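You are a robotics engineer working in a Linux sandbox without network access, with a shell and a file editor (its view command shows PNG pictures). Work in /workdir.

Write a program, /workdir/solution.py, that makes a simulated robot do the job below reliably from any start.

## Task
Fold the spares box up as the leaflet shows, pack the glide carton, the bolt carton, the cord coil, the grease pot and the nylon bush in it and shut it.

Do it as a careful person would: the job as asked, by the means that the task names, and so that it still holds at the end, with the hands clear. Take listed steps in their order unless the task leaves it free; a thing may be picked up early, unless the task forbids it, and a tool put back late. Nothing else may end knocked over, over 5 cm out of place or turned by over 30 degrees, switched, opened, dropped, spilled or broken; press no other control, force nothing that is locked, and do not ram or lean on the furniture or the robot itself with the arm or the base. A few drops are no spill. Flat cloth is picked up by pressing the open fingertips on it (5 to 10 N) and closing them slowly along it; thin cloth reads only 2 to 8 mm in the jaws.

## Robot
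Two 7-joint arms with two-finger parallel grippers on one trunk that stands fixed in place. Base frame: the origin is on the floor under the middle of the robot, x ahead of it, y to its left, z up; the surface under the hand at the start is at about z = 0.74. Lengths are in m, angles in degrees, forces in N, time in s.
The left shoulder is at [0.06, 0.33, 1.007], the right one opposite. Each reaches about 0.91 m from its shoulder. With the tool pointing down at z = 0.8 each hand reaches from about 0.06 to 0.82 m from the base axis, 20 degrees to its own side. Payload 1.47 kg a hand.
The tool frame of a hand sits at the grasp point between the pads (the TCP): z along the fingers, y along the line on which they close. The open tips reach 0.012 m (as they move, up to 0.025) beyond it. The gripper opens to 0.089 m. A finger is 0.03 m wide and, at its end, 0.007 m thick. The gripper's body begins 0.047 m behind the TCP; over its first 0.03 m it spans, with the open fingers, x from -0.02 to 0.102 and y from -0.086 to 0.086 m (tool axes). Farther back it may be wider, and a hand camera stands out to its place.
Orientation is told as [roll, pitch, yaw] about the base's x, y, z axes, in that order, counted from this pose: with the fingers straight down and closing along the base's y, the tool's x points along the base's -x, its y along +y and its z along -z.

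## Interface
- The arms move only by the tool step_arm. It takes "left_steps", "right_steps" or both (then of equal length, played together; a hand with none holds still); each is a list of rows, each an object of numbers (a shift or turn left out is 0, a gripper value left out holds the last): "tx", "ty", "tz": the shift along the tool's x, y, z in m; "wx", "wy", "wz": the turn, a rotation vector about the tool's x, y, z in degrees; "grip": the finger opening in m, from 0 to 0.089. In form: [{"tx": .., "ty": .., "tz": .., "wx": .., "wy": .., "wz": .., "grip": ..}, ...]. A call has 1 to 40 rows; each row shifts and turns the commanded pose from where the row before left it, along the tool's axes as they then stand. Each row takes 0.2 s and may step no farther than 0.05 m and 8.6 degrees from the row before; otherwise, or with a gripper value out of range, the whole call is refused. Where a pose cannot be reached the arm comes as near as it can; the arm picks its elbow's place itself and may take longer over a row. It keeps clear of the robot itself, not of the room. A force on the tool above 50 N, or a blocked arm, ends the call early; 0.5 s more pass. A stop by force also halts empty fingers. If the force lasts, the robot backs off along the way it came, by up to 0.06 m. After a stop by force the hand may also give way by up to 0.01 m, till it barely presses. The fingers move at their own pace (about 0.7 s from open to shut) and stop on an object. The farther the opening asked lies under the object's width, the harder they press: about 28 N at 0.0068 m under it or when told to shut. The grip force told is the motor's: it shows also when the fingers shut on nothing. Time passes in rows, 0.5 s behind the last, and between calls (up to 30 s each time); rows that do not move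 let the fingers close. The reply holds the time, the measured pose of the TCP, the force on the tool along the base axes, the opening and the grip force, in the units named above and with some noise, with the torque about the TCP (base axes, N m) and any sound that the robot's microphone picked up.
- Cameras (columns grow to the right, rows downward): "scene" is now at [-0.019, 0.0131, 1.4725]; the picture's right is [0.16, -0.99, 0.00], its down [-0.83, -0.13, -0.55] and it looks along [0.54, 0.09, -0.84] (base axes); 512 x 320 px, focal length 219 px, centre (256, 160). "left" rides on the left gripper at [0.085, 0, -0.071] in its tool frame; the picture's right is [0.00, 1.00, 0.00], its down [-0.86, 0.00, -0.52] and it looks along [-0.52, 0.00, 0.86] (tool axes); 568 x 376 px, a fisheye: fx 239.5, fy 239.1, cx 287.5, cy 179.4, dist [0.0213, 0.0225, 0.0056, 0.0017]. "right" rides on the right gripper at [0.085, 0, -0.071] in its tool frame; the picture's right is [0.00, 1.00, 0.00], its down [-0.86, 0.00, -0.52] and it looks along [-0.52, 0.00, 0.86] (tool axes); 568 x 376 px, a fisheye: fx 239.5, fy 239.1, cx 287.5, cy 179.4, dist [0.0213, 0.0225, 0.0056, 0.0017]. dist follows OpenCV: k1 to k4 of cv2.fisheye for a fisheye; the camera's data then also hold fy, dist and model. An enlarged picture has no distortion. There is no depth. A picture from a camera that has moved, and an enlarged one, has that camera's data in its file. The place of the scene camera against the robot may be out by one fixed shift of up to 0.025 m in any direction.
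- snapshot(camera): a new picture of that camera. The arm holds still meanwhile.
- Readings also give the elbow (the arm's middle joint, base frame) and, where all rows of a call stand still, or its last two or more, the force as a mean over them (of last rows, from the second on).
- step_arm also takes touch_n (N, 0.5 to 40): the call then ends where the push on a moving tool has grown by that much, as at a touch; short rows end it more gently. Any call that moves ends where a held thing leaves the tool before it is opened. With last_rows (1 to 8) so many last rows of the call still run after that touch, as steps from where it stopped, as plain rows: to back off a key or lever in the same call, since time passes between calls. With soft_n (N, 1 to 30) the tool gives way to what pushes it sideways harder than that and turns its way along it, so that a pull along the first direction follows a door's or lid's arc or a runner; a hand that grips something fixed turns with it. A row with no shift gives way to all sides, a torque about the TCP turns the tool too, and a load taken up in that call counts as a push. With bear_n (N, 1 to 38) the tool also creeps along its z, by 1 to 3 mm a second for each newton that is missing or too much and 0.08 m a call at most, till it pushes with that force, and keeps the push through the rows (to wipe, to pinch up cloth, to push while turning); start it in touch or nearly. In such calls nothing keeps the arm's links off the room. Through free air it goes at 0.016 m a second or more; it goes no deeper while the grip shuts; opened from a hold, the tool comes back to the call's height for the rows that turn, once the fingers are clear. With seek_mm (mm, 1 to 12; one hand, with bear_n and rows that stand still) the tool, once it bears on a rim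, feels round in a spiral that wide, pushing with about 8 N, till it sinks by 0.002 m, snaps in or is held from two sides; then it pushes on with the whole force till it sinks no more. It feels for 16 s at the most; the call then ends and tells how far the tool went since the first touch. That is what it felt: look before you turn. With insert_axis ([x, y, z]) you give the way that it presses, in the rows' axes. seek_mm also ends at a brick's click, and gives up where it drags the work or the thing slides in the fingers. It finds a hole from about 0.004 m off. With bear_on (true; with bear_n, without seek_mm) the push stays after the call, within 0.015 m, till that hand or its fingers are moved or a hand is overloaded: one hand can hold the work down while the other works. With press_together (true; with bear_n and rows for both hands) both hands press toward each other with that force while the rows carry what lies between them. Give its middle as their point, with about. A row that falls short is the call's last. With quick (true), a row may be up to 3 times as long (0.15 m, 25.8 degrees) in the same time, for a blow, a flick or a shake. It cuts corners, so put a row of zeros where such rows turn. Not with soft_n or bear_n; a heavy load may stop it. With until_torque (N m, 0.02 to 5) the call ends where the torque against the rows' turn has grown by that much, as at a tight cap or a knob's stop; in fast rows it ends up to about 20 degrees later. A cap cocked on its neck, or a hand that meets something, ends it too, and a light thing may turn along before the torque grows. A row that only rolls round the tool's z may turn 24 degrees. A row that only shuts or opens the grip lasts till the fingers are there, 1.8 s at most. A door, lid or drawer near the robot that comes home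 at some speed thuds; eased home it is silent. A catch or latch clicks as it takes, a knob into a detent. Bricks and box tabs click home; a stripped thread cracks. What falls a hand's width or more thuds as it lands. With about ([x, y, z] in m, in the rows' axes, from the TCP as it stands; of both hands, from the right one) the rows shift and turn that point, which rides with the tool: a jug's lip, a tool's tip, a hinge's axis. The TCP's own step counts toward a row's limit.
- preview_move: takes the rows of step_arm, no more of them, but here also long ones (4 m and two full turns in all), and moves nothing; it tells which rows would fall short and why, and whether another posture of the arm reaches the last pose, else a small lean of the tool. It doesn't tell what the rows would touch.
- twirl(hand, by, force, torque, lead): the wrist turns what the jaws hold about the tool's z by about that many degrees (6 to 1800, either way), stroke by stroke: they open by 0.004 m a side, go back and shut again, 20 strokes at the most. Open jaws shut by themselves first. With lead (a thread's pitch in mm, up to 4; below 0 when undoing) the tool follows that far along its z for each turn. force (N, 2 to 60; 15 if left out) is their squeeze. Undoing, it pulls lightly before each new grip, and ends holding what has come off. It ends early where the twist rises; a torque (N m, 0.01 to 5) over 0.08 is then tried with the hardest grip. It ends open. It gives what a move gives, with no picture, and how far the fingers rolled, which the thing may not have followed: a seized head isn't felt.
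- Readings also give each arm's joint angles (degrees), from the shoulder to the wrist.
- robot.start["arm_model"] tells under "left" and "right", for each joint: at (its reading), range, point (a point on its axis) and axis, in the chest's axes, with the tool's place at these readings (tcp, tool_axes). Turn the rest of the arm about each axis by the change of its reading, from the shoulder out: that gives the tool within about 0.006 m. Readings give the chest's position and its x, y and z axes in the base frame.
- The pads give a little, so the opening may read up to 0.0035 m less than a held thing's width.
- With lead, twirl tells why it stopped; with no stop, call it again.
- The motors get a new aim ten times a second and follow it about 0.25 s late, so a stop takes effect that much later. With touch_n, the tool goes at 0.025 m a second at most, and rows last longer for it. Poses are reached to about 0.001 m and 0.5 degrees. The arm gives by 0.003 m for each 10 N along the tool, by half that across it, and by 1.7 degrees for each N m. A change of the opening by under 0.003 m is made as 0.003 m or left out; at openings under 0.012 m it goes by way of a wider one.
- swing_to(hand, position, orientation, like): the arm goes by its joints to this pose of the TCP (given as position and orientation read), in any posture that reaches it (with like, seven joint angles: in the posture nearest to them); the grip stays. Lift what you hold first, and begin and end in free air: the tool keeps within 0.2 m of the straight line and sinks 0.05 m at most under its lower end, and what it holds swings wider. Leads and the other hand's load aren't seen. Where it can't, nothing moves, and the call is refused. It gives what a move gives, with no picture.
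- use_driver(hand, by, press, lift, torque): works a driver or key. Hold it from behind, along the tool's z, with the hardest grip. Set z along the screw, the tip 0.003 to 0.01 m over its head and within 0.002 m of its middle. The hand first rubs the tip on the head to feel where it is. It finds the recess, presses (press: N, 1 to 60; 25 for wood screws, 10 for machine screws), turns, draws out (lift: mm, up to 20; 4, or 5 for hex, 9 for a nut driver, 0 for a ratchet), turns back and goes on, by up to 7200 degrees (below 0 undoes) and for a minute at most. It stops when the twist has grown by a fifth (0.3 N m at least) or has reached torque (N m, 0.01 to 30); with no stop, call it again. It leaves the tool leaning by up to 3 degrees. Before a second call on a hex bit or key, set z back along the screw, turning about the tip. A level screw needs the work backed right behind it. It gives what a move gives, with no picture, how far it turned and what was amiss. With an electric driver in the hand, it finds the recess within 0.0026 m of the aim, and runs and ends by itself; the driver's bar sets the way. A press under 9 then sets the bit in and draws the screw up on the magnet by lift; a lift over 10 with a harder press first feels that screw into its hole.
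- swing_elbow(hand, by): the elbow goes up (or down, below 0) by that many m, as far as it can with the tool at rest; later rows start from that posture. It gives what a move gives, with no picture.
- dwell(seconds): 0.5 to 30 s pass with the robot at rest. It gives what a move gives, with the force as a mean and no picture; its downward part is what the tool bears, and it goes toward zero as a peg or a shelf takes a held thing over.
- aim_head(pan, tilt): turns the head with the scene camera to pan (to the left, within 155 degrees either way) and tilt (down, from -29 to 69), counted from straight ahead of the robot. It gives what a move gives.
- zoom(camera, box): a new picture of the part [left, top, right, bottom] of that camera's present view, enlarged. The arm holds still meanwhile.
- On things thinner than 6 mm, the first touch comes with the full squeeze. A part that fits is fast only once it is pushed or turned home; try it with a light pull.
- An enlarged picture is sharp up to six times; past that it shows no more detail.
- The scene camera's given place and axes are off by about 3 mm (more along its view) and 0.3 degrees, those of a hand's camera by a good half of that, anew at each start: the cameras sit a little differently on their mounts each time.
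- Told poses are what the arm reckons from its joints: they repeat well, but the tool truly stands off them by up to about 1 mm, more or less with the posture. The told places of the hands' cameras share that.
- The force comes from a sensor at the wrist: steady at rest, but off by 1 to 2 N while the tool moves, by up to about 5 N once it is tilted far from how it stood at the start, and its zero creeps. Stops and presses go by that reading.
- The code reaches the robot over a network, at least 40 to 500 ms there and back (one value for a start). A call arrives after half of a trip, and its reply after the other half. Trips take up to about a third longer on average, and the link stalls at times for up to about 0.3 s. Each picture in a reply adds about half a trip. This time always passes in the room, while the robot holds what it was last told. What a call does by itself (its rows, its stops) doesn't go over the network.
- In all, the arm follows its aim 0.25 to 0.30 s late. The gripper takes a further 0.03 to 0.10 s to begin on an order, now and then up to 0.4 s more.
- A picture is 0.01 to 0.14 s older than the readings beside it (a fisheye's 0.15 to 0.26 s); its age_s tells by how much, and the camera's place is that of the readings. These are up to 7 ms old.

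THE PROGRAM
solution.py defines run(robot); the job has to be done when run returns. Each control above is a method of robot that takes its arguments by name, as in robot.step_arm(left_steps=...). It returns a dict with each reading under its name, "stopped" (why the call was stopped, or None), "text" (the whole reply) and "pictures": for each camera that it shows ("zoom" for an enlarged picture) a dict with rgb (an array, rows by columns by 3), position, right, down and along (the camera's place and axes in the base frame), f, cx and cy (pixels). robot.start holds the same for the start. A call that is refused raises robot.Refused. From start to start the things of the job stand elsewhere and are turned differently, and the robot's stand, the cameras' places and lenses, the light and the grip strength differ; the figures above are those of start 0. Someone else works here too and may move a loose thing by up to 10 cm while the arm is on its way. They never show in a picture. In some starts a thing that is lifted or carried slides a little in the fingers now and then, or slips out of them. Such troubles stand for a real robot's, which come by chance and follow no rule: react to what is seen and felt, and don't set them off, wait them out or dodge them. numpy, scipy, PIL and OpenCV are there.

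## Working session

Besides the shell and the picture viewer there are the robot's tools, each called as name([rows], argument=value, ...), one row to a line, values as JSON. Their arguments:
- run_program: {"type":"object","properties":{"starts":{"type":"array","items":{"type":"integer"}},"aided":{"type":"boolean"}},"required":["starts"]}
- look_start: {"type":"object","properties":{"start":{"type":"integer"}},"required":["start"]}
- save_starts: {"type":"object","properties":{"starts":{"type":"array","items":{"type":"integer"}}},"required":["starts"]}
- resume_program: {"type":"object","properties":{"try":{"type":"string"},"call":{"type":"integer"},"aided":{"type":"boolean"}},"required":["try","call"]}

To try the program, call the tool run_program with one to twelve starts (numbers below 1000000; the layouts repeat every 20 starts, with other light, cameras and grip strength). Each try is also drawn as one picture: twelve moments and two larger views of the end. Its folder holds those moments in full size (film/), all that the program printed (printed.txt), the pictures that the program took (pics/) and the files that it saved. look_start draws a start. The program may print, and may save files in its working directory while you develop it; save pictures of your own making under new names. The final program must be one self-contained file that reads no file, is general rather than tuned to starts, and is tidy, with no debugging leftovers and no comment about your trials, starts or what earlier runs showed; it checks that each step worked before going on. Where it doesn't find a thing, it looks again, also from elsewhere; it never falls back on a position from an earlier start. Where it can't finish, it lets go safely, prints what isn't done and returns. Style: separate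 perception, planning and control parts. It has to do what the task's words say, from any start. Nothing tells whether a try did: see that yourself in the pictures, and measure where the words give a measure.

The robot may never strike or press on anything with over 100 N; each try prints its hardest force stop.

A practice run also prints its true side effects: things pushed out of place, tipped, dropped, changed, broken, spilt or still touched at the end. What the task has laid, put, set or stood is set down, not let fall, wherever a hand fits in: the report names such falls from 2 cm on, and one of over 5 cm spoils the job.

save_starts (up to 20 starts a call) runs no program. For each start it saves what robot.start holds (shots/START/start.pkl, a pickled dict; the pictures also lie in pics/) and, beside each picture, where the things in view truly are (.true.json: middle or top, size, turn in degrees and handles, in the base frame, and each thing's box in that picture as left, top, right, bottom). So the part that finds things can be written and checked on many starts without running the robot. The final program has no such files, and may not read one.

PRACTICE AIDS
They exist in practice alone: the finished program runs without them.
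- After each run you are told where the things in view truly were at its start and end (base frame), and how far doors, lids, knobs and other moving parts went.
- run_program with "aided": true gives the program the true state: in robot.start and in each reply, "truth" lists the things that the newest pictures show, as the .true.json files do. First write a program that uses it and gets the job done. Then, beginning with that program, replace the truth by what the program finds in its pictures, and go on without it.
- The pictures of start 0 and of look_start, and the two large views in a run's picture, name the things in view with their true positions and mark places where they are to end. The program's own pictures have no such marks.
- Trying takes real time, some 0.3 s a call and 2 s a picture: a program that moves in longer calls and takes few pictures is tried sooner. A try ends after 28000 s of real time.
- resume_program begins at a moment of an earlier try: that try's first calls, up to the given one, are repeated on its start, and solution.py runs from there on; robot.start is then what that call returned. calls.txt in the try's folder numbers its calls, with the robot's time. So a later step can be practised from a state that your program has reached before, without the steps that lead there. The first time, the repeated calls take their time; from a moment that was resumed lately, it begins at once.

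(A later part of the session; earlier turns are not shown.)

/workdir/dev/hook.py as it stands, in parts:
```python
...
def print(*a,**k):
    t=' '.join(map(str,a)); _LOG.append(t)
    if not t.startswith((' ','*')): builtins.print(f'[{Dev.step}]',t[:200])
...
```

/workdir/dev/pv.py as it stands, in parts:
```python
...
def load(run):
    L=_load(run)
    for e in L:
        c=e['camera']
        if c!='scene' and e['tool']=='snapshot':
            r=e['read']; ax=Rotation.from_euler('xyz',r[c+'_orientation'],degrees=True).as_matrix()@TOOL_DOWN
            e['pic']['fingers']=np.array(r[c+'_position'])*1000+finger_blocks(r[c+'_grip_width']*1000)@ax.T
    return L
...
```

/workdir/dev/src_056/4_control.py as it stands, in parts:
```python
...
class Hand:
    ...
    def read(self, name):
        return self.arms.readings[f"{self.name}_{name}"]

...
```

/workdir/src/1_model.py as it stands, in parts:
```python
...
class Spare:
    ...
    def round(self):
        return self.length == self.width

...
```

```bash
cd /workdir && rm -rf dev/src_056 && cp -r src dev/src_058
cat > dev/ends.py <<'EOF'
import sys,glob,pickle,cv2,numpy as np
rows=[]
for d in sorted(glob.glob(f'/workdir/runs/{sys.argv[1]}_start*')):
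    L=pickle.load(open(d+'/log.pkl','rb'))
    a=[e for e in L if e['by']=='next_spare'][-1]; b=L[-1]
    A=cv2.imdecode(a['pic']['rgb'],1)[0:210,140:430]; B=cv2.imdecode(b['pic']['rgb'],1)[30:240,170:400]
    im=np.ascontiguousarray(np.hstack([A,B])[...,::-1]); cv2.putText(im,d.split('start')[1],(2,14),0,.5,(0,255,255),1); rows.append(im)
while len(rows)%3: rows.append(rows[0]*0)
cv2.imwrite('/workdir/dev/m.png',np.vstack([np.hstack(rows[i:i+3]) for i in range(0,len(rows),3)]))
EOF
python3 dev/ends.py 058; for s in 222 115; do awk '/\* fold the right lid/{p=1} /\* set the tray/{p=0} p' runs/058_start$s/log.txt | cut -c1-120; done; grep -h -B1 "\* pack" runs/058_start*/log.txt | grep -o "LW.*"
```

```text
* fold the right lid wing
    mv 271 L[194.2  30.2  11.8] F[ 0.2 -0.   0. ] w0.0/23N
    mv 273 L[194.7  30.6   6.5] F[-3.4  0.5  6.8] w0.0/22N
    mv 274 L[194.6  30.7   6.3] F[-5.5  1.1 13.6] w0.0/22N
    mv 275 L[194.4  30.2   6.2] F[-6.8  1.5 18.6] w0.0/22N
    mv 276 L[194.5  30.3   6.1] F[-7.   0.7 22.6] w0.0/22N
    mv 277 L[194.5  30.2   6.1] F[-6.3  0.9 23.8] w0.0/22N
    mv 278 L[194.4  30.3   6.1] F[-4.9 -0.1 24.3] w0.0/22N
    mv 279 L[194.5  30.3   6.1] F[-4.9 -0.2 24.3] w0.0/22N
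    mv 280 L[194.5  30.3   6.1] F[-4.1  0.1 25. ] w0.0/22N
    mv 283 R[ 200.3 -110.     9.6] F[-0.1  0.5  0. ] w40.0/0N
    mv 284 R[ 199.9 -109.7    4.8] F[ 0.1 -0.   0. ] w40.0/0N
    mv 285 R[ 199.8 -109.7    3.7] F[ 0.1 -0.1  0.1] w40.0/0N
    mv 286 R[ 200.3 -109.6    3.3] F[ 0.4 -0.1  0. ] w40.0/0N
    mv 287 R[ 200.3 -109.9    2.8] F[ 0.7 -0.   2.3] w40.0/0N
  push True R[ 200.3 -109.9    2.8] F[ 0.7 -0.   2.3] w40.0/0N
    mv 288 R[ 201.2 -101.4    2.7] F[-1.  -5.2  4.1] w40.8/3N
    mv 289 R[ 201.4 -100.6    2.2] F[-4.1 -9.7  6.7] w41.6/5N
    mv 290 R[ 201.4 -100.6    2.2] F[-3.9 -9.5  6.7] w41.6/5N
    mv 291 R[ 201.4 -100.5    2.2] F[ -4.6 -10.2   7.5] w42.1/6N
  push True R[ 201.4 -100.5    2.2] F[ -4.6 -10.2   7.5] w42.1/6N
    mv 292 R[201.8 -92.6  24.9] F[ -1.9 -11.5   2.9] w42.1/7N
    mv 293 R[ 200.2 -109.2   26.8] F[-0.2 -0.3 -0.3] w40.0/0N
    mv 294 R[ 200.2 -109.1    5.3] F[0.  0.1 0.3] w43.9/0N
    mv 295 R[201.2 -41.5  20.1] F[ 0.9 -1.6  2.4] w22.1/0N
    mv 297 R[ 199.9 -105.5  100.2] F[ 0.   0.  -0.1] w35.9/0N
    mv 298 L[188.4  30.7  18.9] F[-0.1  0.4  0.1] w0.0/23N
  [301 824s] (419.5,181.4,0.4)R LS90 RS90 LFE90 RFE90 LBE95 RBE95 FW89 WT90 IW90 BW40 LW98 RW90 FL59 ag0.88
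* fold the right lid wing
    mv 265 L[194.8  29.9  11.4] F[-0.   0.2 -0.1] w0.0/21N
    mv 267 L[194.9  30.2   6.7] F[-3.4  0.1  7.3] w0.0/22N
    mv 268 L[194.8  30.3   6.5] F[-6.8 -0.6 14.5] w0.0/23N
    mv 269 L[194.9  30.2   6.4] F[-6.5 -0.  18.4] w0.0/22N
    mv 270 L[194.9  30.3   6.4] F[-7.4  0.5 23. ] w0.0/23N
    mv 271 L[194.9  30.3   6.3] F[-6.4  0.6 24. ] w0.0/22N
    mv 272 L[194.9  30.2   6.4] F[-3.8 -0.2 22.5] w0.0/23N
    mv 273 L[195.   30.2   6.3] F[-4.5 -0.2 24.2] w0.0/22N
    mv 274 L[194.9  30.2   6.3] F[-3.8 -0.1 24.9] w0.0/22N
    mv 277 R[ 200.3 -110.1    9.1] F[ 0.3 -0.2 -0.3] w40.0/0N
    mv 278 R[ 200.3 -110.3    4.6] F[-0.1  0.1  0.3] w40.0/0N
    mv 279 R[ 200.1 -110.     3.8] F[ 0.  -0.2  0.3] w40.0/0N
    mv 280 R[ 200.9 -110.2    3.1] F[0.1 0.  0.2] w40.0/0N
    mv 281 R[ 200.8 -110.2    3. ] F[0.7 0.1 2.8] w40.0/0N
  push True R[ 200.8 -110.2    3. ] F[0.7 0.1 2.8] w40.0/0N
    mv 282 R[ 201.3 -100.5    2.8] F[-2.3 -4.7  6.1] w40.8/3N
    mv 283 R[ 201.4 -100.     2.6] F[-3.2 -8.2  6.1] w41.6/5N
    mv 284 R[201.4 -99.6   2.5] F[ -4.1 -10.    7. ] w42.0/5N
  push True R[201.4 -99.6   2.5] F[ -4.1 -10.    7. ] w42.0/5N
    mv 285 R[202.  -92.1  24.6] F[ -2.4 -10.7   2.5] w42.0/6N
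    mv 286 R[ 200.6 -109.2   27.1] F[-0.2  0.1  0.1] w40.0/0N
    mv 287 R[ 200.1 -108.7    6. ] F[0.2 0.8 0.9] w43.9/0N
    mv 288 R[201.2 -41.9  20.5] F[ 0.1 -0.5  4. ] w22.4/0N
    mv 290 R[ 200.3 -105.6  102. ] F[-0.   0.1  0.3] w36.4/0N
    mv 291 L[188.7  30.6  19.2] F[ 0.6 -0.2 -0.1] w0.0/22N
  [294 762s] (418.0,181.9,-0.2)R LS90 RS90 LFE90 RFE90 LBE98 RBE96 FW89 WT90 IW90 BW39 LW97 RW93 FL57 ag0.86
LW98 RW95 FL57 ag0.98
LW98 RW95 FL58 ag0.98
LW95 RW96 FL58 ag0.96
LW97 RW93 FL57 ag0.97
LW98 RW97 FL56 ag0.97
LW96 RW96 FL56 ag0.97
LW97 RW94 FL57 ag0.98
LW97 RW94 FL59 ag0.97
LW98 RW94 FL56 ag0.95
LW98 RW90 FL59 ag0.97
LW97 RW95 FL55 ag0.87
LW95 RW95 FL59 ag0.96
```

View /workdir/dev/m.png

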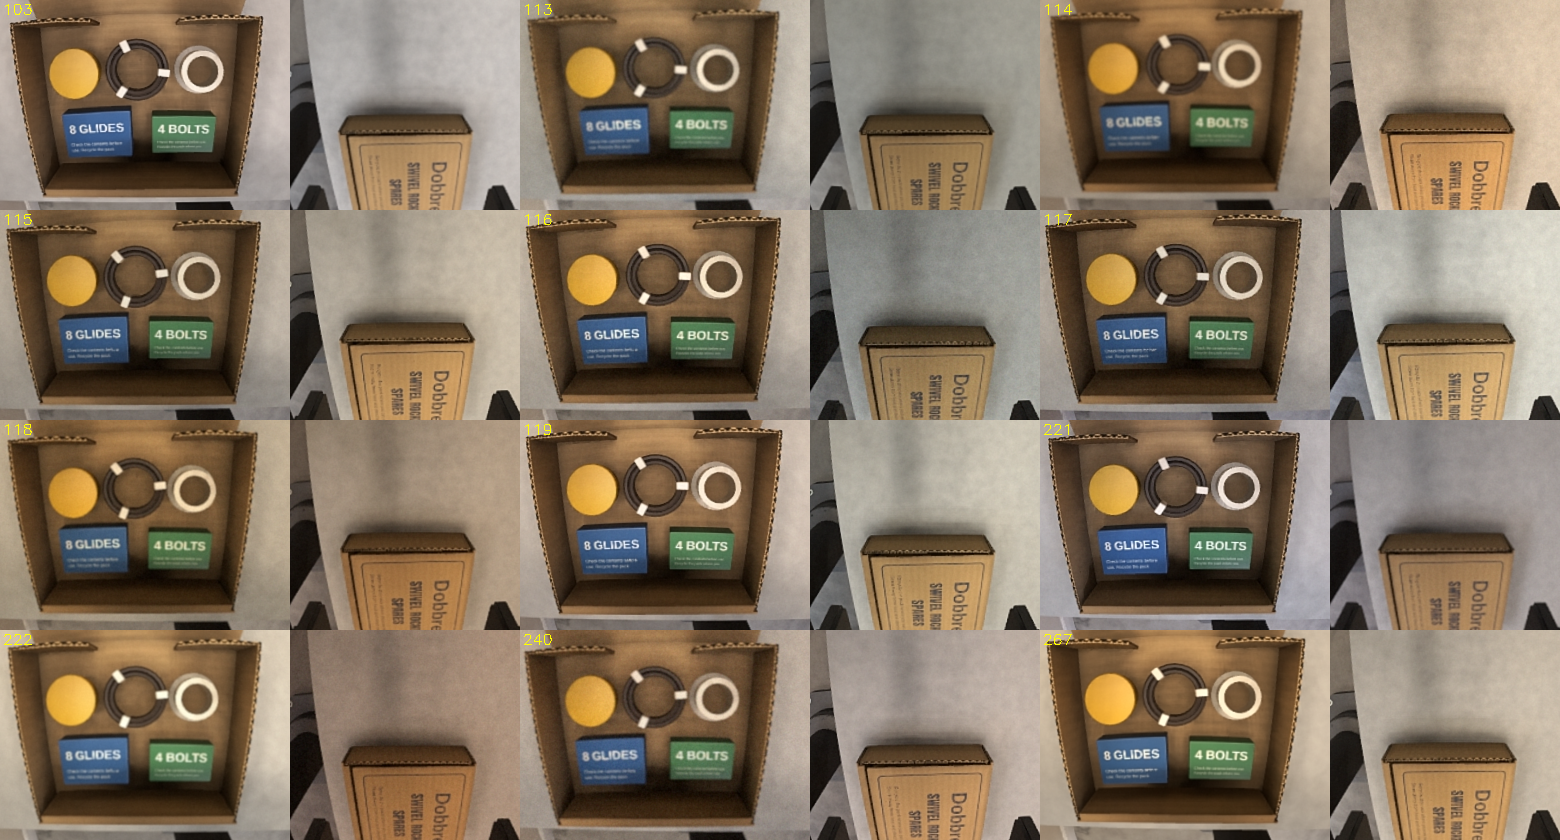

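```bash
cd /workdir && python3 - <<'EOF'
import pickle,cv2,numpy as np
rows=[]
for d in ('058_start114','058_start119','058_start221','056_start10','056_start8'):
    L=pickle.load(open(f'runs/{d}/log.pkl','rb'))
    i=[k for k,e in enumerate(L) if e['by']=='survey' and e['step'].startswith('pack')][0]
    f0=[e for e in L[:i] if e['by']=='find'][-1]; f1=[e for e in L[i:] if e['by']=='find'][0]
    ims=[cv2.imdecode(e['pic']['rgb'],1) for e in (f0,L[i-1],f1)]
    rows.append(np.vstack([ims[0][10:240,140:430],cv2.resize(ims[1][:340,70:500],(290,230)),ims[2][10:240,140:430]]))
    print(d,[e['by'] for e in L[i-4:i+1]])
cv2.imwrite('dev/m.png',np.hstack(rows)[...,::-1])
EOF
```

```text
058_start114 ['next_spare', 'find', 'take', 'take', 'survey']
058_start119 ['next_spare', 'find', 'take', 'take', 'survey']
058_start221 ['next_spare', 'find', 'take', 'take', 'survey']
056_start10 ['next_spare', 'find', 'take', 'take', 'survey']
056_start8 ['confirm', 'next_spare', 'find', 'take', 'survey']
```

View /workdir/dev/m.png

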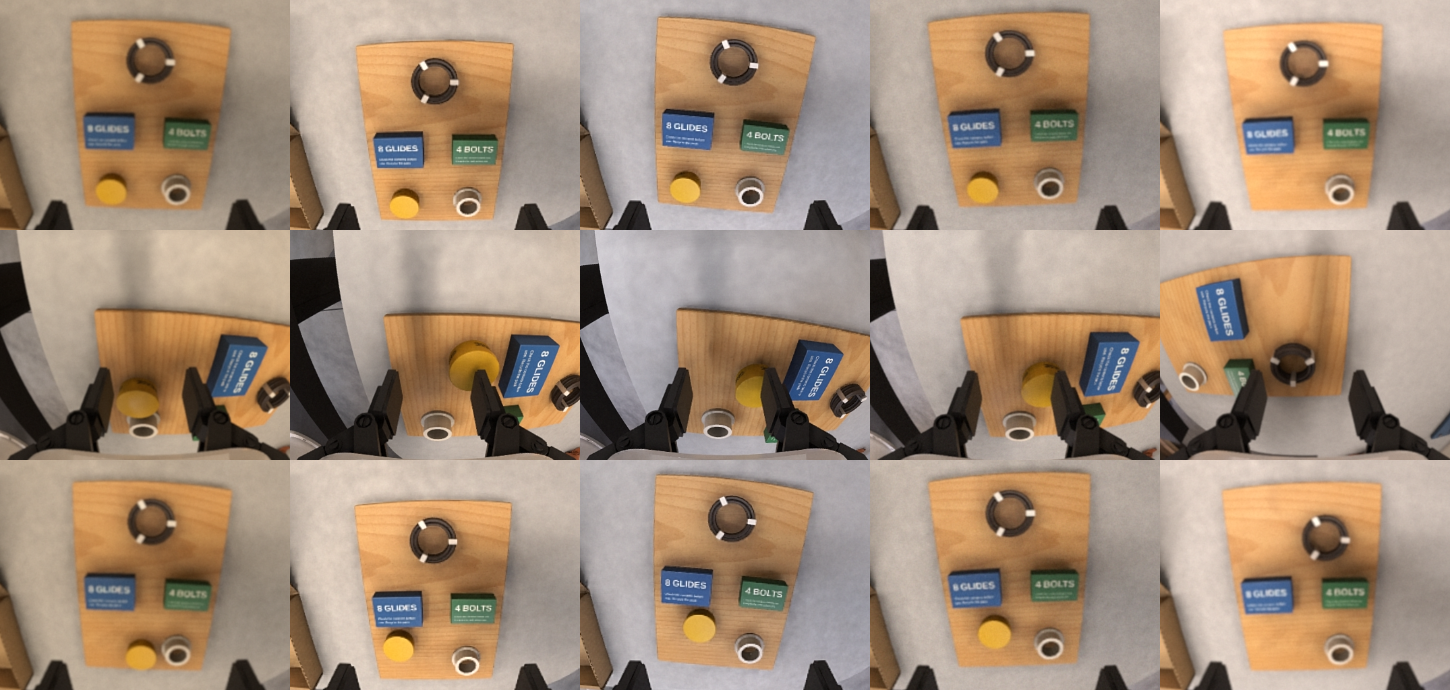

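```bash
cd /workdir && python3 - <<'EOF'
import re,glob,numpy as np
for d in sorted(glob.glob('runs/058_start*')):
    t=open(d+'/log.txt').read(); t=t[t.index('* pack'):t.index('* shut')]
    g=re.findall(r'grip \((\d+),\) R\[(.*?)\] F\[(.*?)\] w([\d.]+)/(\d+)N',t)
    z=[float(x[1].split()[2]) for x in g]; w=[x[3] for x in g[::2]]
    ins=re.findall(r'see \w+ \w+ 80 \[(.*?)\]',t)[-5:]
    off=np.array([[float(v) for v in s.split()[:2]] for s in ins])-[(25,51),(25,0),(25,-51),(-30,37),(-30,-39)]
    print(d[-3:],'down',z[1::2],'w',w,g[0][4]+'N','maxoff',np.abs(off).max().round(1),'STOP' in open(d+'/log.txt').read())
EOF
grep -l "left the tool" runs/05[68]_start*/calls.txt | head -3; sed -n 1,5p runs/058_start113/calls.txt
```

```text
103 down [10.0, 7.4, 10.6, 8.0, 9.6] w ['41.4', '52.1', '33.8', '59.7', '55.5'] 15N maxoff 1.9 False
113 down [10.8, 8.3, 10.6, 9.4, 9.0] w ['41.6', '52.4', '34.0', '59.2', '55.2'] 21N maxoff 2.0 False
114 down [10.1, 8.4, 10.0, 9.6, 8.3] w ['41.6', '52.4', '34.0', '59.1', '55.1'] 19N maxoff 1.1 False
115 down [11.4, 10.3, 10.4, 8.6, 8.4] w ['41.2', '51.6', '33.5', '59.5', '55.3'] 17N maxoff 2.1 False
116 down [10.4, 9.4, 10.6, 10.4, 10.4] w ['41.4', '52.5', '34.0', '59.6', '54.8'] 17N maxoff 3.1 False
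117 down [10.6, 9.5, 10.6, 10.6, 8.9] w ['41.6', '52.4', '34.0', '59.6', '55.2'] 15N maxoff 2.1 False
118 down [9.6, 8.1, 10.0, 7.8, 8.9] w ['41.0', '51.8', '33.5', '59.8', '54.7'] 16N maxoff 1.9 False
119 down [11.0, 8.0, 9.3, 13.7, 10.3] w ['41.6', '52.5', '33.9', '59.2', '55.2'] 16N maxoff 1.3 False
221 down [9.8, 8.2, 9.7, 9.9, 9.5] w ['41.2', '51.9', '33.6', '59.2', '54.7'] 17N maxoff 3.4 False
222 down [9.9, 8.4, 9.9, 10.7, 14.3] w ['41.6', '52.0', '33.5', '59.3', '54.9'] 16N maxoff 1.9 False
240 down [10.1, 8.3, 10.6, 7.8, 8.8] w ['41.7', '51.9', '33.5', '59.3', '55.0'] 14N maxoff 4.6 False
267 down [10.6, 8.8, 9.9, 10.2, 8.8] w ['41.6', '52.0', '33.6', '59.6', '54.7'] 16N maxoff 1.4 False
1 5.7 s step_arm
2 11.4 s step_arm
3 12.7 s aim_head
4 12.8 s snapshot
5 16.9 s step_arm
```

```bash
cd /workdir && ls && wc -l src/*.py && grep -n "least" src/*.py
```

```text
dev
pics
runs
shots
solution.py
src
start0
  247 src/1_model.py
  432 src/2_perception.py
  403 src/3_planning.py
  246 src/4_control.py
  438 src/5_job.py
 1766 total
src/3_planning.py:109:    it must then rest at `least` or more. The arm rides up as it presses on the panel's
src/3_planning.py:120:    least: float
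src/3_planning.py:163:                over=134, hold=30, least=68, holder=floor_holder(-side))
src/3_planning.py:170:                over=161, hold=10, least=88, holder=holder)
src/3_planning.py:175:    return Fold("lid flap", LEFT, 270, vec(260, 22), 40, over=105, hold=5, least=45,
src/3_planning.py:187:    least = 80
src/5_job.py:168:        self.ensure(lambda: self.box.angles[fold.panel] >= fold.least,
src/5_job.py:203:            return [ear for ear in ears if self.box.angles[ear.panel] < ear.least]
```

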